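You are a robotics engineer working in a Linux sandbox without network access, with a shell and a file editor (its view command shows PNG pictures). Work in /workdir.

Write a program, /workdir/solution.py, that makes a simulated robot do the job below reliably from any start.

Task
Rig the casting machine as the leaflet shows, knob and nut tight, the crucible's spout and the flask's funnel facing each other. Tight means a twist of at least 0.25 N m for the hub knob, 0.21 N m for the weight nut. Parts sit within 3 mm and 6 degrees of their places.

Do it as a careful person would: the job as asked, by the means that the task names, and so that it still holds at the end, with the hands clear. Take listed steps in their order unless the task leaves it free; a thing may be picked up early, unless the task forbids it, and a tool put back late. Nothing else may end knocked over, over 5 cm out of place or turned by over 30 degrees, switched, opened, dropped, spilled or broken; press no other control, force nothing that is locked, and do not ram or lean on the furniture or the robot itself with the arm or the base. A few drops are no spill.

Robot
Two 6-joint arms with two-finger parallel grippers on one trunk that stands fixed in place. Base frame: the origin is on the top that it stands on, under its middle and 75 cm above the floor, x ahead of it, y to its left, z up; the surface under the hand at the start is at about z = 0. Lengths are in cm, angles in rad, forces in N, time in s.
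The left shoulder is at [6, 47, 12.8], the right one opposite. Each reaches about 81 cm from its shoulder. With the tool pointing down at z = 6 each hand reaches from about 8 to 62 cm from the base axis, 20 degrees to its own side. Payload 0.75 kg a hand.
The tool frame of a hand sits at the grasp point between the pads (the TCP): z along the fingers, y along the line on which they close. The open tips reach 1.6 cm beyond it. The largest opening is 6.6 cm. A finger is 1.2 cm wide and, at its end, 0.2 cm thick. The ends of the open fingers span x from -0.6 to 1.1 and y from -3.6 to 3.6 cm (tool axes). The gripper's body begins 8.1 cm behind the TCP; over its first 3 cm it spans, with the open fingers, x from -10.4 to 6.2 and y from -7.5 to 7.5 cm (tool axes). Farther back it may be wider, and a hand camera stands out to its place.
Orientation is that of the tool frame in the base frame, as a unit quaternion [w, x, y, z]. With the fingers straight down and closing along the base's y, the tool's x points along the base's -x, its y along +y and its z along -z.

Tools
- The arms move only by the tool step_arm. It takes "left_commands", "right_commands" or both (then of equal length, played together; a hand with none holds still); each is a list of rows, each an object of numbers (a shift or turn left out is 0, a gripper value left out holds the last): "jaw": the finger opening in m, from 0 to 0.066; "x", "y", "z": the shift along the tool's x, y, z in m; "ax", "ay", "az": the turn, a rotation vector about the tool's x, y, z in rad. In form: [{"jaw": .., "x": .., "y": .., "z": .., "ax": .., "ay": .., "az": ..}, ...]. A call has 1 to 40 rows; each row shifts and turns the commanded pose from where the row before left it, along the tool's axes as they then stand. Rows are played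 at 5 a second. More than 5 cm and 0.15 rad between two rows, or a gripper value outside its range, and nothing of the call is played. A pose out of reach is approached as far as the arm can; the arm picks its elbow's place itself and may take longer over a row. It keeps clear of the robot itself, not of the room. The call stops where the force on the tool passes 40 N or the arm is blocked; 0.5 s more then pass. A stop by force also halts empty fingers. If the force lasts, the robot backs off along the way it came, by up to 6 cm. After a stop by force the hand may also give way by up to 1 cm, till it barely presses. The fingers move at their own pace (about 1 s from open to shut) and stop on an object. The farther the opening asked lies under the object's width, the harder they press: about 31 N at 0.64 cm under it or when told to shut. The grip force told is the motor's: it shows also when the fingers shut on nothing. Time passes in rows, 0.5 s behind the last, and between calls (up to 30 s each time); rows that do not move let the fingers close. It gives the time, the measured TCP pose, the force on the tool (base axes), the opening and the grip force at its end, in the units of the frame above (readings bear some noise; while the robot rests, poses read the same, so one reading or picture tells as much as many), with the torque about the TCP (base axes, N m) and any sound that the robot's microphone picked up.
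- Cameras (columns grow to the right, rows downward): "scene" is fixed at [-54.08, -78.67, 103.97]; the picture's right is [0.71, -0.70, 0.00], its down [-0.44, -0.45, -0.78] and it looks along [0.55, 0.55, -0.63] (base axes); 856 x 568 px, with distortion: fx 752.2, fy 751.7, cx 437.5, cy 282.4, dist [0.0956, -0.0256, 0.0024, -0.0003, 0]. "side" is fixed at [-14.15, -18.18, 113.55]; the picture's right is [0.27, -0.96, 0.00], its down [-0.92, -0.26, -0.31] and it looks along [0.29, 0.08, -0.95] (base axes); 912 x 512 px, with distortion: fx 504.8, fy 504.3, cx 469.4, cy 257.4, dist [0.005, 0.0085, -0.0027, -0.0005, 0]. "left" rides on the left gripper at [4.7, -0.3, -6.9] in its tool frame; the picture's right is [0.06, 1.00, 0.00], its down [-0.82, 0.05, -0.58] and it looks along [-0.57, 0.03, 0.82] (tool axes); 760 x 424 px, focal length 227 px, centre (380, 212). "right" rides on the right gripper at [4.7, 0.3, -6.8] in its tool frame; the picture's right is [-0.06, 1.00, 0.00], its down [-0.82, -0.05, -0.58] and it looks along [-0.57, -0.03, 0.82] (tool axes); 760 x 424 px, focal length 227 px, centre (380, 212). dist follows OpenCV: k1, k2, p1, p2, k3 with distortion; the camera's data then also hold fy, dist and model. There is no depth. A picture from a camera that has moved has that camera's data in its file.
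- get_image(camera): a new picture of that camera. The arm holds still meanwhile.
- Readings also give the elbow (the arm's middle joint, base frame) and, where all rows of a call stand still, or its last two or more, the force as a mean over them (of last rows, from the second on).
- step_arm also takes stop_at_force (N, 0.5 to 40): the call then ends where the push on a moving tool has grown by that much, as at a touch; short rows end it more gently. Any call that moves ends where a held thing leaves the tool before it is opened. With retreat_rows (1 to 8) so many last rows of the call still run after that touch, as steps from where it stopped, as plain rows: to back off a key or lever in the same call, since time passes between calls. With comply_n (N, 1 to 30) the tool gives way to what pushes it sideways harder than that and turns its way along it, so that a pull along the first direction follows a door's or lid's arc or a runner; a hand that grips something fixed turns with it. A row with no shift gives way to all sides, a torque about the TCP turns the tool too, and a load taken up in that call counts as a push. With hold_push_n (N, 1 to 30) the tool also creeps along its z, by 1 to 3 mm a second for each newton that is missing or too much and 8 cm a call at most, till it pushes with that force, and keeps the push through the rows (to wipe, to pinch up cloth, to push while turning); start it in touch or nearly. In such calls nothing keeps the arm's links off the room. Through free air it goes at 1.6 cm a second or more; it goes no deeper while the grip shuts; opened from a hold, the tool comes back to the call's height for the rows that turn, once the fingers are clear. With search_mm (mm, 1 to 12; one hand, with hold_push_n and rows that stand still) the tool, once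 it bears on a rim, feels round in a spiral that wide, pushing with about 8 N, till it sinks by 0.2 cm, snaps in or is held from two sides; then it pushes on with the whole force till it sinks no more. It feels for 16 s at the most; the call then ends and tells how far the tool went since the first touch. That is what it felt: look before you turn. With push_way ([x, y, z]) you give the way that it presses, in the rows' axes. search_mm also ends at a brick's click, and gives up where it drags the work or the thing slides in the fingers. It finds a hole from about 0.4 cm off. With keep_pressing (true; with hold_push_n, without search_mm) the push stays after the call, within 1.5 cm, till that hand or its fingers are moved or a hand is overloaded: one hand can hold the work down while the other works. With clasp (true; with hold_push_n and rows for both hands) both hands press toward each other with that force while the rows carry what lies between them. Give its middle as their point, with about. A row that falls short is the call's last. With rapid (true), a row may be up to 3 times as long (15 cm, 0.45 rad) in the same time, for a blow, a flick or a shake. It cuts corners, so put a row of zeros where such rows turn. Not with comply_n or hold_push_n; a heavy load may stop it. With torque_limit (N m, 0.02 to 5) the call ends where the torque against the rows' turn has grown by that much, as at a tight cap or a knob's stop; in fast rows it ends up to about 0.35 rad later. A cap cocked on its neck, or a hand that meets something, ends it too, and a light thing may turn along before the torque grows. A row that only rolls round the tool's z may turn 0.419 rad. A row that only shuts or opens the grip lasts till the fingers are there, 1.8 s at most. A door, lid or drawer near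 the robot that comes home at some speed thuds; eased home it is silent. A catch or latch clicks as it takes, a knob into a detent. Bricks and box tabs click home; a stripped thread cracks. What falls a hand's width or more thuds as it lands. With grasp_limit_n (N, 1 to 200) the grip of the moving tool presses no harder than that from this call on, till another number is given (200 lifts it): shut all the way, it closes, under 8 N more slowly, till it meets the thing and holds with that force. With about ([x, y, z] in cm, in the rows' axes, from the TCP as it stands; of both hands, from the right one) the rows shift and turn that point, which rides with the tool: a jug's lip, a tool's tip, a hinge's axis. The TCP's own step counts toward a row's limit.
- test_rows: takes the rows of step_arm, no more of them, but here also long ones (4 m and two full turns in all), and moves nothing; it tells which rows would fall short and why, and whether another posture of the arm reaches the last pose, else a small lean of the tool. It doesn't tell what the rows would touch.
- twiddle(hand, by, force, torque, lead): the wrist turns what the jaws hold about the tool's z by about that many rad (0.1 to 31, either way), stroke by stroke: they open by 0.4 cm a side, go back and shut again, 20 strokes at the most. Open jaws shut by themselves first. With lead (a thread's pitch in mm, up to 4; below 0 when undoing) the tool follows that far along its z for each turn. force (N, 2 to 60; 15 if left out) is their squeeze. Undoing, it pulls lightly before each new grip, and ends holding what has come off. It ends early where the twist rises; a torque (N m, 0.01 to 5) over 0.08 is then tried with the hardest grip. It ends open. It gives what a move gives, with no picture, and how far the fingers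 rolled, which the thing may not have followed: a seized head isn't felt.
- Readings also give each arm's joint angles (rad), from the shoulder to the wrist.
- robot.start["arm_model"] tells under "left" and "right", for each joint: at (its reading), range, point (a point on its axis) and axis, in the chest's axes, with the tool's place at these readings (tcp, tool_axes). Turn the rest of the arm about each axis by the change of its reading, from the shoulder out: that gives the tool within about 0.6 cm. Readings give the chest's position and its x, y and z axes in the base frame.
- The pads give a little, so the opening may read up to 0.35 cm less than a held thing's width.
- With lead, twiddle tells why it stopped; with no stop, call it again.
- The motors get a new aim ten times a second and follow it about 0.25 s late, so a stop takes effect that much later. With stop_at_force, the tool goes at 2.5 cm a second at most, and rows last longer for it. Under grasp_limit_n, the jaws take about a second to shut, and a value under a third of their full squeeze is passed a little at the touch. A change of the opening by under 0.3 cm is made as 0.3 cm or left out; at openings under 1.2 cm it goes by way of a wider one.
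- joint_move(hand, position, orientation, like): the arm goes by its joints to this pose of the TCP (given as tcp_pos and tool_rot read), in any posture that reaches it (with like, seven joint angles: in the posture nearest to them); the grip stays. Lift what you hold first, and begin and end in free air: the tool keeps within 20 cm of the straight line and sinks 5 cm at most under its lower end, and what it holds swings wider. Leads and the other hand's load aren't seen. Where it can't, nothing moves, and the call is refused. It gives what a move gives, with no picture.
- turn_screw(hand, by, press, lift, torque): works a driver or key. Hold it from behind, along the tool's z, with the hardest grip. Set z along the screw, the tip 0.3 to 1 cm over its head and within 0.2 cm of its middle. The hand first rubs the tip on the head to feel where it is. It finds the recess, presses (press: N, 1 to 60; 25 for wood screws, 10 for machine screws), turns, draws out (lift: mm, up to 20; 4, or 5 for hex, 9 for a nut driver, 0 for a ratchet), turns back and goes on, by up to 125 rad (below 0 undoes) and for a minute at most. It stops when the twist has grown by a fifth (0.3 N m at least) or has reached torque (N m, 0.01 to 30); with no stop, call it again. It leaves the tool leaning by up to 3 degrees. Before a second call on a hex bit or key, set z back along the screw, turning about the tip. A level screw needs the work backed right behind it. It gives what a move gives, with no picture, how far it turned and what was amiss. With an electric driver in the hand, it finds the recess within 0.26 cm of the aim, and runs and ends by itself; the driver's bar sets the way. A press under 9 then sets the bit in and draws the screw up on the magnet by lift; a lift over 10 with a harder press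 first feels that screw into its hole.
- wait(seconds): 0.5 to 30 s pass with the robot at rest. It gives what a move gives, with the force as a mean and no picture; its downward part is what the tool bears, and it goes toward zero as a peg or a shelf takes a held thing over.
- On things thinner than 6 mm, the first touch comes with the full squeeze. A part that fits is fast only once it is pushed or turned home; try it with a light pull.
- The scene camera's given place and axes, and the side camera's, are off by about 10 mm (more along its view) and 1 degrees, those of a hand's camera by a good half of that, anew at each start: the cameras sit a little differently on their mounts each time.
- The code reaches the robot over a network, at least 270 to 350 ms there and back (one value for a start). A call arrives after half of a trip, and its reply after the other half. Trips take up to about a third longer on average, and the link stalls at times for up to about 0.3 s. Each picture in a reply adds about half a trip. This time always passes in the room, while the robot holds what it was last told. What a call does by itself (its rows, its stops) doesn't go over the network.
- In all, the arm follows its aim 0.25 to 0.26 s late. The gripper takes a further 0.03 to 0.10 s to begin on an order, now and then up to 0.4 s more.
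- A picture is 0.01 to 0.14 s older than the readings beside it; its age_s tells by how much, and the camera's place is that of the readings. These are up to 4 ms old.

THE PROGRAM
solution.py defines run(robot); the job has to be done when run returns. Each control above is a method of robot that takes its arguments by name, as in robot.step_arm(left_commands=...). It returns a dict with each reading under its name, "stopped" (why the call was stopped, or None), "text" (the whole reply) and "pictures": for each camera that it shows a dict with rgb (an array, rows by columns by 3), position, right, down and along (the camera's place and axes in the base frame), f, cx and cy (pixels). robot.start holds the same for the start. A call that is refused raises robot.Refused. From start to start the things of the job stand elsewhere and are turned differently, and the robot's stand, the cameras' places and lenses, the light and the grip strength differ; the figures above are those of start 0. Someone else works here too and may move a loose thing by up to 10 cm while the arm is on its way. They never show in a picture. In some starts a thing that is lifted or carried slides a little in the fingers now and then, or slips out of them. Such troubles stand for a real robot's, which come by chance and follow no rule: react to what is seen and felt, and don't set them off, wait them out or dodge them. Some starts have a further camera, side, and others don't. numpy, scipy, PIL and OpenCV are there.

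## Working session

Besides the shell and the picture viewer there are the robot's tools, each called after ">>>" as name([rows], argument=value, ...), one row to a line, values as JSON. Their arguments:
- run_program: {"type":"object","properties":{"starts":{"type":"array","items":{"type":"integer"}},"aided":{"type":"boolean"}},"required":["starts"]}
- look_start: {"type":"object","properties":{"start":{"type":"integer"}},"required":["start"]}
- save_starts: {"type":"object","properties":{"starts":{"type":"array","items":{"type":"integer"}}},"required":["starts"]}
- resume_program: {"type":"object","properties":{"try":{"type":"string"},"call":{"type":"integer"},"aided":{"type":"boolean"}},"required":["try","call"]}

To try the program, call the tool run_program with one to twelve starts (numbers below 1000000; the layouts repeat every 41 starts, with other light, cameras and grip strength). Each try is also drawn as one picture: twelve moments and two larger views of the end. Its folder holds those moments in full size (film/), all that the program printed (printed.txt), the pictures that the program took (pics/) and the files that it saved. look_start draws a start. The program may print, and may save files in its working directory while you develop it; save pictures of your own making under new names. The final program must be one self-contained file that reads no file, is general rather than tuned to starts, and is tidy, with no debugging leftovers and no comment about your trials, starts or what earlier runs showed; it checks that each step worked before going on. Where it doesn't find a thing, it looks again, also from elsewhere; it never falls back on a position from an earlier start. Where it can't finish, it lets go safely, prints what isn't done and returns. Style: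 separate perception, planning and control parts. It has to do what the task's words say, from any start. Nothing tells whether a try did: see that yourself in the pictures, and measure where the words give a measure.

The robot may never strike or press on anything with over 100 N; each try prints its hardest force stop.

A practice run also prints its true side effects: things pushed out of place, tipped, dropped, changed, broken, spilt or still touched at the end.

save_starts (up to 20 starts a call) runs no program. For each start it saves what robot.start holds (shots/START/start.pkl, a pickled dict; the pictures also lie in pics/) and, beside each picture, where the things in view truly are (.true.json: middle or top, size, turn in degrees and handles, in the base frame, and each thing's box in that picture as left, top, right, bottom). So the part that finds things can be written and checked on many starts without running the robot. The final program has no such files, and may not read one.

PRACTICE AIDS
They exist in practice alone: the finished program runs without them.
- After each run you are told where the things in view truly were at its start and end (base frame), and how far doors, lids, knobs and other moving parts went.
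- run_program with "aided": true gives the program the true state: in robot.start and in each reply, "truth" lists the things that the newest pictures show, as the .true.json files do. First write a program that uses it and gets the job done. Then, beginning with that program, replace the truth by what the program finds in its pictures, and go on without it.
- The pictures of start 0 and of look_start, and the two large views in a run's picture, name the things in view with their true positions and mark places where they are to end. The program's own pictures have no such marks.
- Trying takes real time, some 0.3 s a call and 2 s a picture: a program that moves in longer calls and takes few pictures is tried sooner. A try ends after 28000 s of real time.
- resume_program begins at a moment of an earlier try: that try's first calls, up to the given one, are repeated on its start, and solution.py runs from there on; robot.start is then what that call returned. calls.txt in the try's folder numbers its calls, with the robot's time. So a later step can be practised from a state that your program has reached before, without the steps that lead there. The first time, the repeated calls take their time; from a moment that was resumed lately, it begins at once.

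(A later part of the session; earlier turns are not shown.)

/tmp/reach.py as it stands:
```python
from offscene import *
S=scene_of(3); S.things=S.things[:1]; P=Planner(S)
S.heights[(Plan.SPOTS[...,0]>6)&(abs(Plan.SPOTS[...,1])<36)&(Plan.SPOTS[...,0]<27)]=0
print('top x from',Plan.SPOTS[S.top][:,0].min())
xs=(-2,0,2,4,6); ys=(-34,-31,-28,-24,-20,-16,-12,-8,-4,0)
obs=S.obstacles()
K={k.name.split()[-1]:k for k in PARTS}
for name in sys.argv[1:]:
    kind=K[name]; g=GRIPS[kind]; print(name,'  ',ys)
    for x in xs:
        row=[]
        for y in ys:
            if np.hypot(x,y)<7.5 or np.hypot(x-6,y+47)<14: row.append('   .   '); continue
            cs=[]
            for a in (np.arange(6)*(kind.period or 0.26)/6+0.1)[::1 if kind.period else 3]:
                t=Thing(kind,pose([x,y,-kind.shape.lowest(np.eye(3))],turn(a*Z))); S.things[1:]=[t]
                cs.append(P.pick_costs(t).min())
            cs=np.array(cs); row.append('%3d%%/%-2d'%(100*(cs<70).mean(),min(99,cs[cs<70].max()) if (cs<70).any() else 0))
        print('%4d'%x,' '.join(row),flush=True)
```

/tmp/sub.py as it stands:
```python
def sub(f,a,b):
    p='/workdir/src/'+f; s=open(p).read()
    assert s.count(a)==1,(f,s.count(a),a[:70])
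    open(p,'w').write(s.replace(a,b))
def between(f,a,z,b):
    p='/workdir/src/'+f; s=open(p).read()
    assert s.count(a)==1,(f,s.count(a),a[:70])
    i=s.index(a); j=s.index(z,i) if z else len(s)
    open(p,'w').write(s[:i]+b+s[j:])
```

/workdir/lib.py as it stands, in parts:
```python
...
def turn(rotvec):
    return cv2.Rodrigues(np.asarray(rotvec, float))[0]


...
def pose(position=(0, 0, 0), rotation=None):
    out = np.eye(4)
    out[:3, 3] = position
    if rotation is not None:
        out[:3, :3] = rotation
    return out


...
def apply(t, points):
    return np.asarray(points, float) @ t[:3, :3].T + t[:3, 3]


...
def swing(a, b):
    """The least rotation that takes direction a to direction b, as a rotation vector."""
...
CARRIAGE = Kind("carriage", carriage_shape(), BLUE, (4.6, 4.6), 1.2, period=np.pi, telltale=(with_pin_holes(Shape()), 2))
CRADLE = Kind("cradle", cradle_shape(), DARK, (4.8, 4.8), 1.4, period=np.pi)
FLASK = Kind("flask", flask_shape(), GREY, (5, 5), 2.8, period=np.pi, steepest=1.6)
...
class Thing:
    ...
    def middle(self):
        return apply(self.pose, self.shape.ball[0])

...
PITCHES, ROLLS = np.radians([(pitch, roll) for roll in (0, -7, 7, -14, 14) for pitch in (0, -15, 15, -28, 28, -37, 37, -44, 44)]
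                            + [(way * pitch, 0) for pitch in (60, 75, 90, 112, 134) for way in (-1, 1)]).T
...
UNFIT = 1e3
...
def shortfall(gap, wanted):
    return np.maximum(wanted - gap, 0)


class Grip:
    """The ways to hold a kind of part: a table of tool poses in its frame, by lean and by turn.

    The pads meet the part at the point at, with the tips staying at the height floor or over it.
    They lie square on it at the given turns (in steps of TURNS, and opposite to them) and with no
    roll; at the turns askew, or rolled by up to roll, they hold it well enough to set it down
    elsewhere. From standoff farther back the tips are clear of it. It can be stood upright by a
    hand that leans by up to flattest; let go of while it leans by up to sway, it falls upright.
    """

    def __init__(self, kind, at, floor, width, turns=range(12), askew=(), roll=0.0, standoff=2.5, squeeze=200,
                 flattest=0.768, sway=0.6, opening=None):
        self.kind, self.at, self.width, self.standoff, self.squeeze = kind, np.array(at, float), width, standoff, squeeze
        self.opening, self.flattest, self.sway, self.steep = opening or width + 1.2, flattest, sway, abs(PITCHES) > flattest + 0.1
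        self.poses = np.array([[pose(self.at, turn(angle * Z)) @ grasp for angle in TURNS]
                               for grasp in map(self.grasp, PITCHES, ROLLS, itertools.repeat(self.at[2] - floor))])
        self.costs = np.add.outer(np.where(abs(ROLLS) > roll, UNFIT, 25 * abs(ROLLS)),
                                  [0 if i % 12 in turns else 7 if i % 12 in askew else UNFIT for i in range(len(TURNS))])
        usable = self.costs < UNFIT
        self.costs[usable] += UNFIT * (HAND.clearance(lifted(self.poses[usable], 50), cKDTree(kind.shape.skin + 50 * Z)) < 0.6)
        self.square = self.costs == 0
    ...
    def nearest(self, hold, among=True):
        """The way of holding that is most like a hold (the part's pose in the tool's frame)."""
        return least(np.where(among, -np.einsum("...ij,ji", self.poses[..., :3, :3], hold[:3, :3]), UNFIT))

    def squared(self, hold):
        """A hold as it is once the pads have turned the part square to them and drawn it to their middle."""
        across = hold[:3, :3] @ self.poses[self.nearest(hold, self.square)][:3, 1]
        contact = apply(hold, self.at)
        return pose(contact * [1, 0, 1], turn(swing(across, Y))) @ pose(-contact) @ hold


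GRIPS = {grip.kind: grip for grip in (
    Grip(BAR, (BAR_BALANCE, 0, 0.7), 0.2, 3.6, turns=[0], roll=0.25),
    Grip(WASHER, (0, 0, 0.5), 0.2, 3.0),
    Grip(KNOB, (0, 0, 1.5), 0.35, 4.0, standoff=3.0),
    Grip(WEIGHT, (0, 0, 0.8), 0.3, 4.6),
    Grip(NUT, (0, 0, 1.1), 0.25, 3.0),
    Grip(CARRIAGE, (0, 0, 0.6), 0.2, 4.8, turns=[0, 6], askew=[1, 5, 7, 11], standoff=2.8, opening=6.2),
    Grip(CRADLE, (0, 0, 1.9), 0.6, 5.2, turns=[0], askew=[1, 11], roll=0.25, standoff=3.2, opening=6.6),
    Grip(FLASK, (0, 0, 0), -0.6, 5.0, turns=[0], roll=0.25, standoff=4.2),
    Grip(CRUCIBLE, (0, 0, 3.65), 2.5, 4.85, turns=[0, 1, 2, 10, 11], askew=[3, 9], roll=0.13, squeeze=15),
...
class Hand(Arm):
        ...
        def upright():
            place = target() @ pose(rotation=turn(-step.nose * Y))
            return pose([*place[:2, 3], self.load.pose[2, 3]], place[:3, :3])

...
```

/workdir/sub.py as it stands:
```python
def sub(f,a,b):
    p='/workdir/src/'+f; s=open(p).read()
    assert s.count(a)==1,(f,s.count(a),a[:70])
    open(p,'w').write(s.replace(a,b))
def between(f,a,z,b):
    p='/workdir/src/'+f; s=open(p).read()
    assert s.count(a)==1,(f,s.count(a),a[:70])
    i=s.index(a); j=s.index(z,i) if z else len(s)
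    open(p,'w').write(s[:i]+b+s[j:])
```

```bash
cd /workdir && cat src/c_models.py
```

```text
# ======================================================================================
# What the things look like
#
# Each body's origin is the middle of its underside. The machine's x axis runs from the
# spindle toward the flask, and every part's x axis lies that way once it is mounted.
# ======================================================================================

HUB_TOP, SPINDLE_TOP = 6.2, 9.6
SOCKET, SOCKET_TOP = np.array([5.19, -3.65]), 3.55
BAR_THICKNESS, BAR_BALANCE, DRIVE_PIN = 1.2, 3.0, -2.5
STUD, STUD_TOP = -11.5, 6.8
CARRIAGE_AT, CRADLE_AT, PLATE_AT, PIN_SPREAD = 7.2, 14.2, 17.3, 1.4
PIN_HOLES = [pose([x, 0, 0]) for x in (-PIN_SPREAD, PIN_SPREAD)]
CARD_SLOPE, CARD_HEIGHT = 3.0, 27.0
FLASK_END, ROD_SHAFT, PAD = 2.745, 7.7, 0.35
THREAD = 0.15 / (2 * np.pi)
ALONG_X = turn(Y * np.pi / 2)


def base_shape():
    s = Shape(0.2)
    s.lathe([(7.6, 0), (7.6, 0.58)], rims=(0, 1))
    s.lathe([(5.04, 0.58), (4.86, 4.0), (4.5, 4.7), (3.8, 5.0)], limbs=(0,))
    s.lathe([(3.18, 5.0), (3.18, HUB_TOP - 0.13), (3.05, HUB_TOP)], rims=(1,))
    s.lathe([(0.49, HUB_TOP), (0.49, SPINDLE_TOP - 0.1), (0.39, SPINDLE_TOP)], rims=(2,), limbs=(0,))
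    s.lathe([(0.27, HUB_TOP), (0.27, 7.0)], pose([DRIVE_PIN, 0, 0]), rims=(0,), limbs=(0,))
    socket = pose([*SOCKET, 0])
    s.lathe([(0.9, 0.58), (0.9, SOCKET_TOP)], socket, rims=(1,), limbs=(0,), hollows=[s.bore(0.475, 1, SOCKET_TOP, socket)])
    s.circle(0.475, SOCKET_TOP, socket)
    for angle in np.radians([-90, -135, 135, 45]):
        s.circle(0.42, 0.78, pose([6.5 * np.cos(angle), 6.5 * np.sin(angle), 0]))
    return s


def bar_shape():
    s, t, drive = Shape(0.2), BAR_THICKNESS, pose([DRIVE_PIN, 0, 0])
    _, top = s.block((-14.2, -1.81, 0), (PLATE_AT + 0.5, 1.81, t), [s.bore(0.51, 0, t), s.bore(0.31, 0, t, drive)])
    for i in (0, 2, 3):
        s.line(top[i], top[(i + 1) % 4])
    s.circle(0.51, t)
    s.circle(0.31, t, drive)
    bottom, top = s.block((PLATE_AT - 0.03, -2.68, t), (PLATE_AT + 0.48, 2.68, 7.37))
    s.loop(top)
    for a, b in zip(bottom, top):
        s.line(a, b)
    s.lathe([(0.39, t), (0.39, STUD_TOP - 0.08), (0.31, STUD_TOP)], pose([STUD, 0, 0]), rims=(0, 2), limbs=(0,))
    for x in np.add.outer([CARRIAGE_AT, CRADLE_AT], [-PIN_SPREAD, PIN_SPREAD]).flat:
        s.lathe([(0.285, t), (0.285, t + 0.8)], pose([x, 0, 0]), rims=(0,), limbs=(0,))
    return s


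def ring_shape(profile, hole, rims, limbs=(0,)):
    s, height = Shape(), profile[-1][1]
    s.lathe(profile, rims=rims, limbs=limbs, hollows=[s.bore(hole, 0, height)])
    s.circle(hole, height)
    return s


def with_boss(s, radius, height, hole):
    s.lathe([(radius, 0), (radius, height)], rims=(0,), limbs=(0,), hollows=[s.bore(hole, 0, height)])
    s.circle(hole, 0)
    return s


def washer_shape():
    return ring_shape([(1.49, 0), (1.49, 0.78), (1.47, 0.8)], 0.57, rims=(2,), limbs=())


def weight_shape():
    return ring_shape([(2.28, 0.05), (2.28, 1.3), (2.24, 1.38)], 0.49, rims=(0, 2))


def knob_shape():
    disc = ring_shape([(1.87, 0.7), (2.0, 0.85), (2.0, 2.05), (1.86, 2.2)], 0.68, rims=(0, 1, 2, 3), limbs=(1,))
    return with_boss(disc, 1.05, 0.7, 0.55)


def nut_shape():
    return with_boss(ring_shape([(1.48, 0.52), (1.48, 1.55), (1.45, 1.6)], 0.44, rims=(0, 2)), 0.88, 0.52, 0.44)


def with_pin_holes(s):
    for hole in PIN_HOLES:
        s.circle(0.35, 0.9, hole)
    return s


def carriage_shape():
    s = with_pin_holes(Shape())
    s.box_edges(*s.block((-2.4, -2.4, 0), (2.4, 2.4, 0.9), [s.bore(0.35, 0, 0.9, hole) for hole in PIN_HOLES]))
    s.lathe([(2.22, 0.9), (2.22, 1.77), (2.19, 1.8)], rims=(1,), limbs=(0,), hollows=[s.bore(1.8, 0.9, 1.8)])
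    s.circle(1.8, 1.8)
    return s


def cradle_shape():
    s = with_pin_holes(Shape())
    s.block((-2.4, -2.6, 0), (2.4, 2.6, 0.9), [s.bore(0.35, 0, 0.9, hole) for hole in PIN_HOLES])
    section = np.array([(-2.6, 0), (-2.6, 2.7), (-0.82, 0.9), (0.82, 0.9), (2.6, 2.7), (2.6, 0)])
    for way in (-1, 1):
        s.solid(np.array([(x, way * y, z) for x in (-2.4, 2.4) for y, z in ((0.82, 0.9), (2.6, 0.9), (2.6, 2.7))]))
    s.box_edges(np.c_[np.full(6, -2.4), section], np.c_[np.full(6, 2.4), section])
    return s


def flask_shape():
    s = Shape()
    s.lathe([(2.49, -FLASK_END), (2.49, FLASK_END)], pose(rotation=ALONG_X), rims=(0, 1), limbs=(0,))
    return s


def with_spout(s):
    s.lathe([(0.69, 2.3), (0.69, 3.82)], pose([0, 0, 2.82], ALONG_X), rims=(1,), limbs=(0,))
    return s


def crucible_shape():
    s = Shape()
    well = [s.turned([(1.28, 0.68), (2.04, 3.71)], outer=True)]
    s.lathe([(1.57, 0), (1.9, 2.5)], rims=(0,), limbs=(0,), hollows=well)
    s.lathe([(1.9, 2.5), (2.43, 3.67), (2.35, 3.7)], rims=(1,), hollows=well)
    s.circle(2.03, 3.7)
    s.circle(1.28, 0.68)
    return with_spout(s)


def rod_shape():
    s = Shape()
    s.lathe([(0.7, ROD_SHAFT), (0.7, 9.82), (0.55, 10)], rims=(0, 1), limbs=(0,))
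    s.lathe([(0.4, 0.1), (0.4, ROD_SHAFT)], rims=(0,), limbs=(0,))
    s.lathe([(0.3, 0), (0.4, 0.1)])
    return s


def finger_edges(gap):
    """The fingers' sharp outline, in the tool's frame."""
    s = Shape()
    for way in (-1, 1):
        front, back, outer, heel, shin = ([x, way * (gap / 2 + y), z] for x, y, z in (
            (0.865, 0, 1.6), (-0.105, 0, 1.6), (0.865, 0.13, 1.6), (-2.66, 0.72, -5.4), (1.78, 2.225, -3.0)))
        s.line(front, back)
        s.line(back, heel)
        s.line(outer, shin)
    return s


@functools.lru_cache(maxsize=8)
def finger_solids(gap):
    """The fingers, a little enlarged, as far as they block the hand camera's view."""
    blade = [(0.95, -0.06, 1.68), (-0.19, -0.06, 1.68), (0.95, 0.2, 1.68), (-0.19, 0.2, 1.68),
             (-2.76, 0.62, -5.4), (2.3, 0.5, -5.4), (2.4, 3.4, -5.4), (-2.76, 3.4, -5.4)]
    root = [(x, y, z) for y in (0.55, 3.4) for x, z in ((0.4, -3), (1.9, -3.2), (2.5, -3.8), (2.8, -4.6), (2.8, -9),
                                                        (-2.8, -9), (-2.8, -5.5))]
    s = Shape()
    for way in (-1, 1):
        for corners in (blade, root):
            s.solid((np.array(corners) + [0, gap / 2, 0]) * [1, way, 1])
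    return s


def finger_sweep(width, gap):
    """The room that the fingers take as they open from width to gap."""
    s = Shape()
    for way in (-1, 1):
        s.solid(np.array([(x, way * y, z) for back, front, thick, z in ((-0.15, 0.92, 0.2, 1.6), (-1.85, 1.9, 2.3, -3))
                          for x in (back, front) for y in (width / 2, gap / 2 + thick)]))
        s.block((-3.3, way * (width / 2), -8), (2.7, way * (gap / 2 + 2.5), -3))
    return s


def hand_shape():
    """The gripper behind its fingers: rail, camera, the bracket opposite to it, and wrist."""
    s = Shape()
    s.block((-3, -7.5, -11), (2.8, 7.5, -7.9))
    s.block((2, -1.3, -10), (6.5, 1.3, -6.8))
    s.solid(np.array([(x, y, z) for x, z in ((-2, -7.9), (-10.6, -9.8), (-10.6, -16), (-2, -16)) for y in (-3, 3)]))
    s.block((-3.5, -3.5, -24), (3.5, 3.5, -11))
    return s


HAND = hand_shape()
SEEN, BARE, WOOD, RED, GREEN, BLUE, YELLOW, GREY, PALE, DARK = 1 << np.arange(10, dtype=np.uint16)


class Kind:
    """A sort of thing.

    colour is the flag that most of it shows, patch the length and width that it covers at the height
    level when it stands on the table, period the turn about its z after which it looks the same, and
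    steepest the tilt up to which it is sought. If only a small feature tells how it is turned, telltale
    is that feature's shape and the number of turns at which to try it.
    """

    def __init__(self, name, shape, colour, patch, level, period=2 * np.pi, steepest=4.0, count=1, telltale=None):
        self.name, self.shape, self.colour, self.patch, self.level = name, shape, colour, patch, level
        self.period, self.steepest, self.count, self.telltale = period, steepest, count, telltale
        self.core = shape.hulls[0].mean(axis=0)


BASE = Kind("base", base_shape(), GREEN, (13, 13), 0.6)
BAR = Kind("casting arm", bar_shape(), GREY, (30, 3.5), 1.5, steepest=0)
WASHER = Kind("washer", washer_shape(), PALE, (2.6, 2.6), 1.2, period=0, steepest=1.6)
KNOB = Kind("hub knob", knob_shape(), DARK, (3.6, 3.6), 2.0, period=0)
WEIGHT = Kind("weight", weight_shape(), RED, (4, 4), 1.4, period=0, steepest=1.6, count=3)
NUT = Kind("weight nut", nut_shape(), YELLOW, (2.6, 2.6), 1.6, period=0)
CARRIAGE = Kind("carriage", carriage_shape(), BLUE, (4.6, 4.6), 1.2, period=np.pi, telltale=(with_pin_holes(Shape()), 2))
CRADLE = Kind("cradle", cradle_shape(), DARK, (4.8, 4.8), 1.4, period=np.pi)
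FLASK = Kind("flask", flask_shape(), GREY, (5, 5), 2.8, period=np.pi, steepest=1.6)
CRUCIBLE = Kind("crucible", crucible_shape(), GREY, (4.2, 4.2), 3.0, telltale=(with_spout(Shape()), 24))
ROD = Kind("stop rod", rod_shape(), YELLOW, (1.4, 1.4), 9.8, period=0, steepest=1.6)
PARTS = BAR, WEIGHT, CARRIAGE, ROD, NUT, CRUCIBLE, CRADLE, KNOB, FLASK, WASHER
```

```bash
cd /workdir && grep -n "squared\|\.square\b\|\.opening\|\.width" src/*.py | cut -c1-170; cat x_dev.py; cat x_rod.py; cat build.py; cat x_log.py
```

```text
src/l_plan.py:35:        self.kind, self.at, self.width, self.standoff, self.squeeze = kind, np.array(at, float), width, standoff, squeeze
src/l_plan.py:36:        self.opening, self.flattest, self.sway, self.steep = opening or width + 1.2, flattest, sway, abs(PITCHES) > flattest + 0.1
src/l_plan.py:43:        self.square = self.costs == 0
src/l_plan.py:44:        for way in map(tuple, np.argwhere(usable & ~self.square)):
src/l_plan.py:47:            self.costs[way] += 30 * shortfall((self.opening - high + low) / 2, 0.4)
src/l_plan.py:57:        depth = max(depth - 0.53 * abs(np.sin(pitch)) - self.opening * slant, self.width * slant - 0.15)
src/l_plan.py:66:    def squared(self, hold):
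src/l_plan.py:68:        across = hold[:3, :3] @ self.poses[self.nearest(hold, self.square)][:3, 1]
src/l_plan.py:102:        self.ways = GRIPS[kind].square & (PITCHES == 0 if twist else ~GRIPS[kind].steep)[:, None]
src/l_plan.py:136:                      for shape in (finger_sweep(grip.width, grip.opening), HAND))
src/l_plan.py:299:        tips = np.array([(x, way * grip.opening / 2, 1.6, 1) for x in (-0.15, 0.9) for way in (-1, 1)])
src/q_hand.py:21:            holds = [self.hold] if self.hold_known else [self.hold, GRIPS[self.load.kind].squared(self.hold)]
src/q_hand.py:31:        if not -0.9 < self.gap - GRIPS[self.load.kind].width < 0.55:
src/q_hand.py:65:        self.travel(pulled_in(self.kin, grasp(grip.standoff + 5), grasp(grip.standoff)), grip.opening)
src/q_hand.py:129:        self.open(max(grip.opening, self.gap + 0.8))
src/q_hand.py:264:        self.open(grip.opening + 0.3)
import pickle, time, os, traceback, sys
np.set_printoptions(precision=2,suppress=True,linewidth=170)
class EndOfRecord(BaseException): pass
def records(folder):
    with open(folder+'/record.pkl','rb') as f:
        while True:
            try: yield pickle.load(f)
            except EOFError: return
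class Refused(Exception): pass
class Proxy:
    """records the replies; can replay the first calls of an earlier record"""
    def __init__(self,robot,folder=None,upto=10**9,record=True):
        self.robot=robot; self.n=0; self.upto=upto if folder else 0; self.truth={}; self.last=None
        self.Refused=robot.Refused if robot else Refused
        self.old=records(folder) if folder else None
        self.start=next(self.old) if folder else dict(robot.start)
        self.f=open('record.pkl','wb') if record else None
        self.save(self.start); self.note(self.start)
    def save(self,x):
        if self.f: pickle.dump(x,self.f); self.f.flush()
    def note(self,r):
        self.last=r
        if r.get('truth'): self.truth=r['truth']
    def __getattr__(self,name):
        def call(**kw):
            self.n+=1
            if self.n<=self.upto:
                try: oname,okw,r=next(self.old)
                except StopIteration: raise EndOfRecord()
                if oname!=name: print('REPLAY MISMATCH',self.n,oname,name); raise EndOfRecord()
            else:
                if self.robot is None: raise EndOfRecord()
                try: r=dict(getattr(self.robot,name)(**kw))
                except self.robot.Refused as e: r=dict(refused=str(e))
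            self.save((name,kw,r))
            if 'refused' in r: raise self.Refused(r['refused'])
            self.note(r); return r
        return call
PROXY=None; LOGF=sys.stdout
def D(*a):
    if PROXY.n>=PROXY.upto or PROXY.robot is None: print('[%d]'%PROXY.n,*a,flush=True,file=LOGF)
def mmdeg(d): return np.round(d*[10,10,10,57.3,57.3,57.3],1)
def run(robot):
    global PROXY,LOGF
    LOGF=open('log.txt','w')
    cfg=open('/workdir/resume.txt').read().split() if os.path.exists('/workdir/resume.txt') and 'arm_model' not in robot.start or robot.start['clock']>0.5 else []
    PROXY=Proxy(robot,'/workdir/runs/'+cfg[0],int(cfg[1])) if cfg else Proxy(robot)
    t0=time.process_time()
    try: main(PROXY)
    except Exception: traceback.print_exc(file=LOGF); print(traceback.format_exc()[-200:])
    import resource
    print('calls',PROXY.n,'cpu %.0f'%(time.process_time()-t0),'MB',resource.getrusage(0).ru_maxrss//1024)

def state(A): return 'gap %.2f/%.0f F %s Tz %.2f j5 %.2f'%(A.gap,A.reply[A.side+'_finger_force'],np.round(A.force,1),A.reply[A.side+'_ft_torque'][2],A.q[5])
def TRUTH(thing):
    c=[t for t in PROXY.truth if thing.kind.name.split()[-1] == t['name'].split()[-1].replace('counter','')]
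    if not c: return ''
    t=min(c,key=lambda t:np.linalg.norm(thing.middle-t['centre'])); return 'truth',t['centre'],t['yaw'],t['tilt']
def main(robot):
    job=Job(robot); job.survey(); scene,planner=job.scene,job.planner
    step=STEPS[-1]
    Planner.pending=lambda self,kind=None:[s for s in STEPS if s not in self.scene.mounted and (s is step if kind is None else s.kind is kind)]
    rod=scene.loose(ROD)[0]
    move=planner.choose(step); hand=job.take(move.arm)
    hand.pick(rod,move.way,planner.rise(rod))
    spot=planner.resting_place(move.arm,rod,hand.hold)
    a=float(robot.start['left_tcp_pos'][0]*1000%6.28)
    where=pose(spot[:3,3]+0.2*Z,turn(0.2*np.array([np.cos(a),np.sin(a),0]))@spot[:3,:3])
    hand.set_down(where)
    job.attempt(job.lose,rod)
    job.survey=lambda:None
    job.work(); job.finish()
import sys,glob,re,ast
src=''.join(open(f).read() for f in sorted(glob.glob('/workdir/src/*.py')))
open('/workdir/lib.py','w').write(src+'\nD=mmdeg=state=TRUTH=lambda *a: None\n')
if sys.argv[1:]==['--final']:
    src=''.join(l for l in src.splitlines(True) if not re.match(r'\s*D\(',l)).replace('def main(robot):','def run(robot):')
    tree=ast.parse(src)
    assert not re.search(r'\b(D|mmdeg|state|TRUTH)\(',src)
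else:
    for f in sys.argv[1:]: src+='\n\n'+open(f).read()
open('/workdir/solution.py','w').write(src)
import pickle, time
np.set_printoptions(precision=2,suppress=True,linewidth=170)
def err(A,g): return (A.tool[:3,3]-g[:3,3])*10, np.degrees(rotvec_of(A.tool[:3,:3]@g[:3,:3].T))
SURVEY=[(33,22,24,0,0),(35,26,23,0,0.45),(30,10,23,-90,0.1),(30,30,24,-80,-0.1),(25,12,24,-170,0.0),(17,20,23,-175,0.3),(31,30,24,90,0.0),(32,46,24,85,0.25)]
def survey(robot):
    L=Arm(robot,'left'); R=Arm(robot,'right'); shots=[]
    R.move(tool_pose([28,-45,30],0))
    for A,sg in ((L,1),(R,-1)):
        got=[]
        for k,(x,y,z,yaw,nod) in enumerate(SURVEY):
            A.move(tool_pose([x,sg*y,z],sg*np.radians(yaw))@pose(rotation=turn(-nod*Y)),rest=4); got.append((A.picture(),A.q))
        A.move(tool_pose([28,sg*45,30],0))
        A.eye.find_mount([p for p,q in got],A.gap)
        mine=[Shot(p,A.eye,q,6.6) for p,q in got]; A.eye.find_table_tint(mine); shots+=mine
    S=Scene([L.eye,R.eye]); S.find_base(shots); S.find_top(shots)
    for k in range(3):
        new=S.find_parts(shots,S.missing(),[0,0.35,0.7,1.1,1.57] if k else [0,0.35])
        if not new and k: break
        S.refine(shots)
    print('missing',[k.name for k in S.missing()])
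    S.heights=clutter(shots,S.things,S.top)
    return L,R,S,shots
def dump_state(L,R,S,f='state.pkl'):
    pickle.dump(dict(eyes=[(A.eye.mount,A.eye.errors,A.eye.table_tint) for A in(L,R)],things=[(t.kind.name,t.pose) for t in S.things],top=S.top,heights=S.heights,start={k:v for k,v in L.robot.start.items()}),open(f,'wb'))
```

```bash
cd /workdir && cat src/g_track.py; cat src/p_arm.py
```

```text
def slid_along(view, shape, fit, others):
    """A fit of a long thing, or a clearly better one that has it lie elsewhere along its own length."""
    guess = slide([view], shape, fit.pose, lattice((11, 0.3, 0.3), 0.15, fit.pose[:3, :3]), others)[0]
    other = fit_edges([view], shape, guess, [0.3] * 3 + [0.05] * 3, others, (5, 3, 2))
    return other if other.support > fit.support + 0.08 and evidence(other) > evidence(fit) else fit


def fit_loose(scene, thing, shot, reach):
    """Fits a thing that is known to within reach, and notes its pose if it is still there."""
    others = scene.bodies(but=[thing], near=thing.middle)
    lean = 0.1 if 0.02 < tilt(thing.pose) and abs(thing.pose[2, 2]) > 0.15 else 0.01
    guess = slide([shot], thing.shape, thing.pose, lattice((reach, reach, reach / 2), reach / 8), others)[0]
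    fit = fit_edges([shot], thing.shape, guess, [reach / 2, reach / 2, reach / 4, lean, lean, 0.1], others, (5, 3, 2),
                    prior=thing.pose, about=thing.core)
    judge_colour([shot], thing.kind, fit, others)
    D("  loose", thing.kind.name, "sup %.2f cov %.2f n %d" % (fit.support, fit.cover, fit.count), mmdeg(difference(fit.pose, thing.pose)))
    if fit.support < 0.45 or fit.cover < 0.4 or fit.count < 30:
        return False
    if thing.kind is BAR and slid_along(shot, thing.shape, fit, others) is not fit:
        return False
    if np.linalg.norm(difference(find_turn([shot], thing.kind, fit.pose, others), fit.pose)) > 0.25:
        return False
    thing.pose = fit.pose
    return True


def fit_held(scene, thing, shot, holds, known):
    """A held thing's pose in the tool's frame; it was at one of holds, but may have slid or swung between the pads.

    known tells whether that hold was itself found in a picture.
    """
    view, shape, pinch = shot.from_tool(), thing.shape, np.array([PAD, 0, 1.0])
    others = [(body, inverse(shot.tool) @ where) for body, where in scene.bodies([thing], near=shot.tool[:3, 3])]
    sigma, reaches = ([0.03] * 3 + [0.01] * 3, (3, 2)) if known else ([0.15, 0.08, 0.1, 0.02, 0.05, 0.03], (7, 4, 2))
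    steady = max((fit_edges([view], shape, hold, sigma, others, reaches, about=pinch) for hold in holds), key=evidence)
    swings = [pose(pinch, turn(angle * Y)) @ pose(-pinch) @ holds[-1] for angle in np.arange(-0.6, 0.61, 0.1)]
    trials = [slide([view], shape, guess, lattice((1.2, 0.1, 1.2), 0.08), others, min(steady.count / 2, 60)) for guess in swings]
    moved = max((fit_edges([view], shape, guess, [0.3, 0.05, 0.3, 0.02, 0.2, 0.03], others, (4, 3, 2), about=pinch)
                 for guess, _ in sorted(trials, key=lambda trial: -trial[1])[:3]), key=evidence)
    D("  held sup %.2f n %d" % (steady.support, steady.count), mmdeg(difference(steady.pose, holds[0])), "moved %.2f n %d" % (moved.support, moved.count), mmdeg(difference(moved.pose, holds[0])))
    doubt = 0.08 + 0.1 * min(np.linalg.norm(difference(moved.pose, steady.pose)[:3]) / 0.3, 1)
    fit = moved if evidence(moved) > evidence(steady) + doubt * steady.count + 3 else steady
    return slid_along(view, shape, fit, others) if thing.kind is BAR and fit.support < 0.7 else fit


def fit_machine(scene, shot, shaky=False):
    """Moves the machine to where this shot shows its base and arm, or else its other parts; tells whether it does.

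    shaky tells that the casting arm may have moved on the hub; once the knob clamps it, it lies flat there.
    """
    machine, bar, believed = [scene.base, *scene.mounted.values()], scene.mounted.get(STEPS[0]), shot.camera
    if any(step.twist for step in scene.mounted):
        bar.pose, shaky = STEPS[0].target(scene.base.pose, heading((inverse(scene.base.pose) @ bar.pose)[:3, 0])), False
    shot.sigma = np.array([0.2] * 3 + [0.005] * 3)
    for frame in (machine[:2], machine):
        for thing in frame:
            shift, lean = (1e-3, 1e-4) if thing is scene.base else (0.07, 0.025) if shaky and thing is bar else (0.01, 0.002)
            thing.expect(*[shift] * 3, *[lean] * 3)
        others = [thing for thing in scene.things if thing not in frame and thing.may_show_in(shot)]
        matches = adjust([shot], frame, [], (9, 5, 3, 2), others)
        count = max(sum(match.count for _, match in matches), 60)
        support = sum(match.support(thing.pose) * match.count for thing, match in matches) / count
        change, shot.camera = believed @ inverse(shot.camera), believed
        D("  machine %.2f" % support, [(m.count, round(m.support(t.pose), 2)) for t, m in matches], mmdeg(difference(change @ machine[0].pose, machine[0].pose)), mmdeg(difference(bar.pose, bar.expected)) if bar else "")
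        if support > 0.4:
            for thing in machine:
                thing.pose = change @ thing.pose
            return True
    return False


def fit_mounted(scene, thing, shots, place):
    """Fits a part that was let go at or over its place; tells whether it shows there.

    The parts on the spindle stand out little from what is under them, and cannot fall off, so a faint outline will do.
    """
    others = scene.bodies(but=[thing], near=thing.middle)
    guesses = [place, thing.pose, slide(shots, thing.shape, place, lattice((0.4, 0.4, 2), 0.08) + [0, 0, 1.5], others)[0],
               slide(shots, thing.shape, shifted(place, (thing.pose - place)[:3, 3]), lattice(1.0, 0.1), others)[0]]
    fits = [fit_edges(shots, thing.shape, guess, [0.15, 0.15, 0.15, 0.05, 0.05, 0.05], others, (5, 3, 2)) for guess in guesses]
    fit = max(fits, key=lambda found: found.support + 0.04 * (found is fits[0]))
    judge_colour(shots, thing.kind, fit, others)
    D("  mounted", thing.kind.name, "cov %.2f" % fit.cover, [("%.2f" % f.support, f.count, mmdeg(difference(f.pose, place))) for f in fits])
    captive = thing.kind in (BAR, WASHER, KNOB) and np.linalg.norm((fit.pose - place)[:3, 3]) < 0.3
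    if fit.support < (0.28 if captive else 0.47) or fit.cover < 0.3:
        return False
    thing.pose = find_turn(shots, CRUCIBLE, fit.pose, others) if thing.kind is CRUCIBLE else fit.pose
    return True


def find_funnel(scene, flask, shot):
    """Turns the flask's pose so that its funnel is at -x, if the shot shows either end; the other end is plain."""
    way = np.sign((shot.camera[:3, 3] - flask.core) @ flask.pose[:3, 0])
    spots = lattice((0, 1.9, 1.9), 0.15)
    spots = spots[np.linalg.norm(spots, axis=1) < 1.9]
    points = apply(flask.pose, spots + way * FLASK_END * X)
    shown = shot.inside(shot.pixel(points)) & ~shot.hidden(points, scene.bodies(but=[flask]))
    if shown.mean() < 0.7 or way * unit(shot.camera[:3, 3] - points.mean(axis=0)) @ flask.pose[:3, 0] < 0.35:
        return
    light, ramp = np.log(shot.light(shot.pixel(points[shown])[None])[0].mean(axis=1) + 0.005), spots[shown] + X
    roughness = np.std(light - ramp @ np.linalg.lstsq(ramp, light, rcond=None)[0])
    D("  funnel", way, "%.3f" % roughness, shown.mean())
    if not 0.1 < roughness < 0.15:
        flask.pose, flask.ends_known = flask.pose @ pose(rotation=turn(np.pi * Z * ((roughness > 0.15) == (way > 0)))), True


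# ======================================================================================
# Control
# ======================================================================================

class Trouble(Exception):
    """Something did not go as planned."""


class Arm:
    """Moves one arm, making up for the sag and the friction of its soft joints.

    Each joint trails its motor's aim by an amount that depends on the way it last moved, so
    the aim is led by that amount.
    """

    OPEN, PLAY, RUN_UP = 6.6, 0.001, 0.007

    def __init__(self, robot, side):
        self.robot, self.side = robot, side
        self.model = Kinematics(robot.start, side)
        self.read(robot.start)
        self.ways = np.zeros(6)
        self.aim = self.q + self.lead(self.q)
        picture = robot.start["pictures"][side]
        axes = Rotation.from_matrix(np.column_stack([picture[key] for key in ("right", "down", "along")])).as_matrix()
        self.eye = Eye(self.model, inverse(self.model.forward(self.q)[0]) @ pose(picture["position"], axes))

    @property
    def kin(self):
        return self.eye.kin

    @property
    def tool(self):
        return self.kin.forward(self.q)[0]

    @property
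    def roll(self):
        """How far the wrist is rolled; it falls as the tool turns clockwise."""
        return self.model.wrist_angles(self.model.forward(self.q)[0])[1]

    def picture(self):
        return self.robot.get_image(camera=self.side)["pictures"][self.side]

    def read(self, reply):
        """Notes the readings; the joints read coarsely, so the tool's position serves to refine them."""
        self.reply = reply
        q = np.array(reply[self.side + "_joint angles"])[Kinematics.JOINTS]
        tool, slopes = self.model.forward(q)
        slopes, rest = slopes[:3], reply[self.side + "_tcp_pos"] - tool[:3, 3]
        self.q = q + slopes.T @ np.linalg.solve(slopes @ slopes.T + 80 * np.eye(3), rest)
        self.gap = reply[self.side + "_finger_gap"]
        self.force = np.array(reply.get(self.side + "_mean force", reply[self.side + "_contact_force"]))

    def lead(self, q, ways=None):
        """How far each motor's aim leads its joint, if that last turned a way (1 or -1)."""
        load = np.clip(q[1] + 0.15, -0.3, 0.6)
        sag = np.array([0, -13 - 11 * load, -7, 0, -3, 0])
        return 1e-3 * (sag + (self.ways if ways is None else ways) * np.array([4.5, 7 + 8 * load, 7, 2.2, 2.0, 6.0]))

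    def joints_along(self, poses):
        if self.kin.leeway(np.array(poses)).min() < min(0, self.kin.leeway(self.tool)) - 0.5:
            raise Trouble("the %s arm does not reach that far" % self.side)
        return list(itertools.accumulate(poses, lambda q, t: self.kin.solve(t, q), initial=self.q))[1:]

    def aims_for(self, postures):
        """The aims that lead the joints through the postures; notes the way that each joint last turns in them."""
        mark = self.aim - self.lead(self.q)
        for q in postures:
            self.ways = np.where((abs(q - mark) > self.PLAY) & ((q - mark) * self.ways <= 0), np.sign(q - mark), self.ways)
            mark = np.where((q - mark) * self.ways > 0, q, mark)
            yield q + self.lead(q)

    @staticmethod
    def rows(step):
        """A step in the tool's frame as rows that are short enough."""
        shift, rotvec = step[:3, 3], rotvec_of(step)
        count = int(max(np.linalg.norm(shift) / 4.8, np.linalg.norm(rotvec) / 0.148)) + 1
        return [dict(zip(("x", "y", "z", "ax", "ay", "az"),
                         map(float, np.r_[turn(-rotvec * i / count) @ shift / 100, rotvec] / count)))
                for i in range(count)]

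    def send(self, aims, gap=None, rest=4, **options):
        """Gives the motors their aims one after the other; tells why that ended early, if it did."""
        aims = [self.aim, *aims]
        poses = [self.model.forward(aim)[0] for aim in aims]
        rows = [row for a, b in zip(poses, poses[1:]) for row in self.rows(inverse(a) @ b)] or [{}]
        if gap is not None:
            rows[0]["jaw"] = float(min(gap, self.OPEN)) / 100
        rows = [row or {"x": 0.0} for row in rows + [{}] * rest]
        for first in range(0, len(rows), 40):
            try:
                self.read(self.robot.step_arm(**{self.side + "_commands": rows[first:first + 40]}, **options))
            except self.robot.Refused as refusal:
                return str(refusal)
            if self.reply["stopped"] or "out of reach" in self.reply["text"]:
                self.aim, self.ways = self.q, np.zeros(6)
                return self.reply["stopped"] or "out of reach"
        self.aim = aims[-1]
        return ""

    def follow(self, postures, gap=None, rest=4, touching=False):
        """Leads the joints through the postures; if they end in free air, that tells where the motors aim."""
        stop = self.send(list(self.aims_for(postures)), gap, rest)
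        if stop:
            raise Trouble("the %s arm was held up (%s)" % (self.side, stop))
        if not touching:
            self.aim = self.q + self.lead(self.q)

    def trim(self):
        """In free air, no aim lies farther from its joint than friction explains."""
        self.aim = np.clip(self.aim, *(self.q + self.lead(self.q, way) for way in (-1.4, 1.4)))

    def relax(self):
        """Aims the motors at where the joints are, so that the tool pushes no more."""
        self.ways = np.zeros(6)
        self.send([self.q + self.lead(self.q)], rest=2)

    def move(self, goal, step=3.0, **options):
        """Moves the tool along a straight line, at step cm a row."""
        self.follow(self.joints_along(self.kin.path(self.tool, goal, step, 0.105)), **options)

    def retreat(self, way, by, step):
        """Moves the tool a way by a distance, or as far as the arm's reach allows."""
        for distance in np.arange(by, 0, -0.5):
            goal = shifted(self.tool, distance * way)
            if self.kin.leeway(goal) > min(0, self.kin.leeway(self.tool)):
                return self.move(goal, step)

    def approach(self, goal, start, **options):
        """Comes to goal slowly by way of start, so that each joint arrives from the same side every time."""
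        first = self.joints_along(self.kin.path(self.tool, start, 1.5, 0.105))
        last = self.kin.solve(goal, first[-1])
        swept = last - first[-1]
        ways = np.where(swept < -self.PLAY / 2, -1, 1)
        extra = ways * shortfall(ways * swept, self.RUN_UP)
        count = int(np.linalg.norm(goal[:3, 3] - start[:3, 3]) / 0.8) + 3
        shares = 1 - np.linspace(1, 0, count + 1) ** 1.5
        line = self.joints_along([nudged(start, s * difference(goal, start)) for s in shares])
        self.follow(first[:-1] + [line[0] - extra] + [q - (1 - s) * extra for q, s in zip(line, shares)], **options)

    def push(self, aims, rest=2):
        """Sends aims as they are."""
        stop = self.send(aims, rest=rest)
        if stop:
            raise Trouble("the %s arm was held up (%s)" % (self.side, stop))

    def shake(self):
        """Swings the tool a little to and fro in several directions, by the wrist alone."""
        roll, nod = 0.012 * np.eye(6)[3] / np.sin(self.kin.wrist_angles(self.tool)[0]), 0.012 * np.eye(6)[4]
        self.push([self.aim + share * way for way in (nod, roll, 0.7 * (nod + roll), 0.7 * (nod - roll))
                   for share in (0.5, 1, 0.5, 0, -0.5, -1, -0.5, 0)])

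    def dipped(self, q, depth):
        """The posture in which the shoulder alone has lowered the tool by depth."""
        return q - np.eye(6)[1] * depth / self.kin.forward(q)[1][2, 1]
```

```bash
cd /workdir && cp -r src old/src_045 && cat > /tmp/e.py <<'E'
from sub import *
f='l_plan.py'
sub(f,'''    hand that leans by up to flattest; let go of while it leans by up to sway, it falls upright.
    """

    def __init__(self, kind, at, floor, width, turns=range(12), askew=(), roll=0.0, standoff=2.5, squeeze=200,
                 flattest=0.768, sway=0.6, opening=None):''','''    hand that leans by up to flattest; let go of while it leans by up to sway, it falls upright.
    A makeshift is a grip at another spot, whose ways serve to set the part down where these fail.
    """

    def __init__(self, kind, at, floor, width, turns=range(12), askew=(), roll=0.0, standoff=2.5, squeeze=200,
                 flattest=0.768, sway=0.6, opening=None, makeshift=None):''')
sub(f,'''            self.costs[way] += 30 * shortfall((self.opening - high + low) / 2, 0.4)
''','''            self.costs[way] += 30 * shortfall((self.opening - high + low) / 2, 0.4)
        self.makeshift = makeshift
        if makeshift:
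            taken = ~usable & ~self.steep[:, None]
            self.poses[taken], self.costs[taken] = makeshift.poses[taken], makeshift.costs[taken] + 10
''')
sub(f,'''    def squared(self, hold):
        """A hold as it is once the pads have turned the part square to them and drawn it to their middle."""
        across = hold[:3, :3] @ self.poses[self.nearest(hold, self.square)][:3, 1]
        contact = apply(hold, self.at)
        return pose(contact * [1, 0, 1], turn(swing(across, Y))) @ pose(-contact) @ hold
''','''    def squared(self, hold):
        """A hold as it is once the pads have turned the part square to them and drawn it to their middle."""
        if self.makeshift and self.costs[self.nearest(hold)] >= 10 + 0 * self.width and self.borrowed[self.nearest(hold)]:
            return self.makeshift.squared(hold)
        across = hold[:3, :3] @ self.poses[self.nearest(hold, self.square)][:3, 1]
        contact = apply(hold, self.at)
        return pose(contact * [1, 0, 1], turn(swing(across, Y))) @ pose(-contact) @ hold
''')
sub(f,'''        if self.makeshift and self.costs[self.nearest(hold)] >= 10 + 0 * self.width and self.borrowed[self.nearest(hold)]:
''','''        if self.borrowed[self.nearest(hold)]:
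''')
sub(f,'''        self.makeshift = makeshift
        if makeshift:
            taken = ~usable & ~self.steep[:, None]
            self.poses[taken], self.costs[taken] = makeshift.poses[taken], makeshift.costs[taken] + 10
''','''        self.makeshift, self.borrowed = makeshift, np.zeros_like(usable)
        if makeshift:
            self.borrowed = borrowed = ~usable & ~self.steep[:, None] & (makeshift.costs < UNFIT)
            self.poses[borrowed], self.costs[borrowed] = makeshift.poses[borrowed], makeshift.costs[borrowed] + 10
''')
sub(f,'''askew=[1, 5, 7, 11], standoff=2.8, opening=6.2),''','''askew=[1, 5, 7, 11], standoff=2.8, opening=6.2,
         makeshift=Grip(CARRIAGE, (0, 0, 1.55), 1.0, 4.44)),''')
sub(f,'''roll=0.25, standoff=3.2, opening=6.6),''','''roll=0.25, standoff=3.2, opening=6.6,
         makeshift=Grip(CRADLE, (0, 0, 0.6), 0.2, 4.8, turns=[6], askew=[5, 7], opening=6.6)),''')
sub(f,'''-0.6, 5.0, turns=[0], roll=0.25, standoff=4.2),''','''-0.6, 5.0, turns=[0], askew=[1, 11], roll=0.25, standoff=4.2, opening=6.6,
         makeshift=Grip(FLASK, (0, 0, 0), -0.6, 5.5, turns=[6], askew=[5, 7], roll=0.13, opening=6.6)),''')
E
./py /tmp/e.py && python3 build.py x_dev.py && cat > /tmp/g.py <<'E'
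from lib import *
np.set_printoptions(precision=0,suppress=True,linewidth=200)
for k in (CARRIAGE,CRADLE,FLASK):
    g=GRIPS[k]; print(k.name)
    for i in range(45):
        if (g.costs[i]<UNFIT).any() and (ROLLS[i]==0 or abs(PITCHES[i])>0.7): print('%4.0f %4.0f'%(np.degrees(PITCHES[i]),np.degrees(ROLLS[i])), np.minimum(g.costs[i,:12],99))
E
./py /tmp/g.py; time ./py /tmp/reach.py carriage cradle flask
```

```text
carriage
   0    0 [ 0.  7. 10. 10. 10.  7.  0.  7. 10. 10. 10.  7.]
 -15    0 [ 0.  7. 10. 10. 10.  7.  0.  7. 10. 10. 10.  7.]
  15    0 [ 0.  7. 10. 10. 10.  7.  0.  7. 10. 10. 10.  7.]
 -28    0 [ 0.  7. 10. 10. 10.  7.  0.  7. 10. 10. 10.  7.]
  28    0 [ 0.  8. 10. 10. 10.  8.  0.  8. 10. 10. 10.  7.]
 -37    0 [ 0.  8. 10. 10. 10.  8.  0.  8. 10. 10. 10.  7.]
  37    0 [ 0.  8. 10. 10. 10.  8.  0.  8. 10. 10. 10.  8.]
 -44    0 [ 0.  9. 10. 10. 10.  9.  0.  7. 10. 10. 10.  8.]
  44    0 [ 0.  8. 10. 10. 10.  8.  0.  8. 10. 10. 10.  7.]
cradle
   0    0 [ 0.  9. 99. 99. 99. 17. 10. 17. 99. 99. 99.  9.]
 -15    0 [ 0. 11. 99. 99. 99. 17. 10. 17. 99. 99. 99. 11.]
  15    0 [ 0. 11. 99. 99. 99. 17. 10. 17. 99. 99. 99. 11.]
 -28    0 [ 0. 12. 99. 99. 99. 17. 10. 17. 99. 99. 99. 12.]
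  28    0 [ 0. 12. 99. 99. 99. 17. 10. 17. 99. 99. 99. 12.]
 -37    0 [ 0. 12. 99. 99. 99. 17. 10. 17. 99. 99. 99. 12.]
  37    0 [ 0. 12. 99. 99. 99. 17. 10. 17. 99. 99. 99. 12.]
 -44    0 [ 0. 12. 99. 99. 99. 17. 10. 17. 99. 99. 99. 12.]
  44    0 [ 0. 12. 99. 99. 99. 17. 10. 17. 99. 99. 99. 12.]
 -44   -7 [ 3. 16. 99. 99. 99. 99. 99. 99. 99. 99. 99. 12.]
  44   -7 [ 3. 12. 99. 99. 99. 99. 99. 99. 99. 99. 99. 16.]
 -44    7 [ 3. 12. 99. 99. 99. 99. 99. 99. 99. 99. 99. 16.]
  44    7 [ 3. 16. 99. 99. 99. 99. 99. 99. 99. 99. 99. 12.]
 -44  -14 [ 6. 21. 99. 99. 99. 99. 99. 99. 99. 99. 99. 16.]
  44  -14 [ 6. 18. 99. 99. 99. 99. 99. 99. 99. 99. 99. 21.]
 -44   14 [ 6. 17. 99. 99. 99. 99. 99. 99. 99. 99. 99. 21.]
  44   14 [ 6. 21. 99. 99. 99. 99. 99. 99. 99. 99. 99. 17.]
flask
   0    0 [ 0.  7. 99. 99. 99. 24. 10. 25. 99. 99. 99.  7.]
 -15    0 [ 0.  7. 99. 99. 99. 24. 10. 24. 99. 99. 99.  7.]
  15    0 [ 0.  7. 99. 99. 99. 24. 10. 24. 99. 99. 99.  7.]
 -28    0 [ 0.  7. 99. 99. 99. 24. 10. 24. 99. 99. 99.  7.]
  28    0 [ 0.  7. 99. 99. 99. 24. 10. 24. 99. 99. 99.  7.]
 -37    0 [ 0.  7. 99. 99. 99. 24. 10. 24. 99. 99. 99.  7.]
  37    0 [ 0.  7. 99. 99. 99. 24. 10. 24. 99. 99. 99.  7.]
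 -44    0 [ 0.  7. 99. 99. 99. 25. 10. 25. 99. 99. 99.  7.]
  44    0 [ 0.  7. 99. 99. 99. 25. 10. 25. 99. 99. 99.  7.]
 -44   -7 [ 3. 10. 99. 99. 99. 28. 14. 29. 99. 99. 99. 10.]
  44   -7 [ 3. 10. 99. 99. 99. 28. 14. 27. 99. 99. 99. 10.]
 -44    7 [ 3. 10. 99. 99. 99. 28. 13. 28. 99. 99. 99. 10.]
  44    7 [ 3. 10. 99. 99. 99. 28. 14. 28. 99. 99. 99. 10.]
 -44  -14 [ 6. 14. 99. 99. 99. 99. 99. 99. 99. 99. 99. 13.]
  44  -14 [ 6. 14. 99. 99. 99. 99. 99. 99. 99. 99. 99. 14.]
 -44   14 [ 6. 13. 99. 99. 99. 99. 99. 99. 99. 99. 99. 14.]
  44   14 [ 6. 14. 99. 99. 99. 99. 99. 99. 99. 99. 99. 14.]
top x from -5.5
carriage    (-34, -31, -28, -24, -20, -16, -12, -8, -4, 0)
  -2   0%/0  100%/14 100%/11 100%/11 100%/12 100%/13   0%/0    0%/0     .       .   
   0 100%/39 100%/12 100%/10 100%/10 100%/11 100%/11 100%/11 100%/69    .       .   
   2    .    100%/11 100%/10 100%/3  100%/9  100%/4  100%/11 100%/11    .       .   
   4    .    100%/11 100%/10 100%/1  100%/2  100%/2  100%/3  100%/9     .       .   
   6    .    100%/9  100%/9  100%/1  100%/1  100%/1  100%/1  100%/2     .       .   
cradle    (-34, -31, -28, -24, -20, -16, -12, -8, -4, 0)
  -2  16%/62  83%/44 100%/36 100%/23 100%/24  66%/21   0%/0    0%/0     .       .   
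   0  66%/67 100%/38 100%/33 100%/19 100%/12 100%/18 100%/33  50%/40    .       .   
   2    .    100%/32 100%/18 100%/12 100%/11 100%/11 100%/19 100%/47    .       .   
   4    .    100%/21 100%/11 100%/11 100%/11 100%/11 100%/11 100%/18    .       .   
   6    .    100%/18 100%/7  100%/7  100%/8  100%/11 100%/11 100%/11    .       .   
flask    (-34, -31, -28, -24, -20, -16, -12, -8, -4, 0)
  -2  33%/63  83%/41 100%/32 100%/20 100%/16  66%/27   0%/0    0%/0     .       .   
   0  66%/61 100%/35 100%/31 100%/15 100%/11 100%/12 100%/25  66%/61    .       .   
   2    .    100%/31 100%/15 100%/12 100%/10 100%/11 100%/16 100%/57    .       .   
   4    .    100%/26 100%/10 100%/10 100%/10 100%/10 100%/11 100%/16    .       .   
   6    .    100%/15 100%/7  100%/7  100%/8  100%/10 100%/10 100%/11    .       .   
real	0m19.525s
user	0m19.403s
sys	0m0.116s
```

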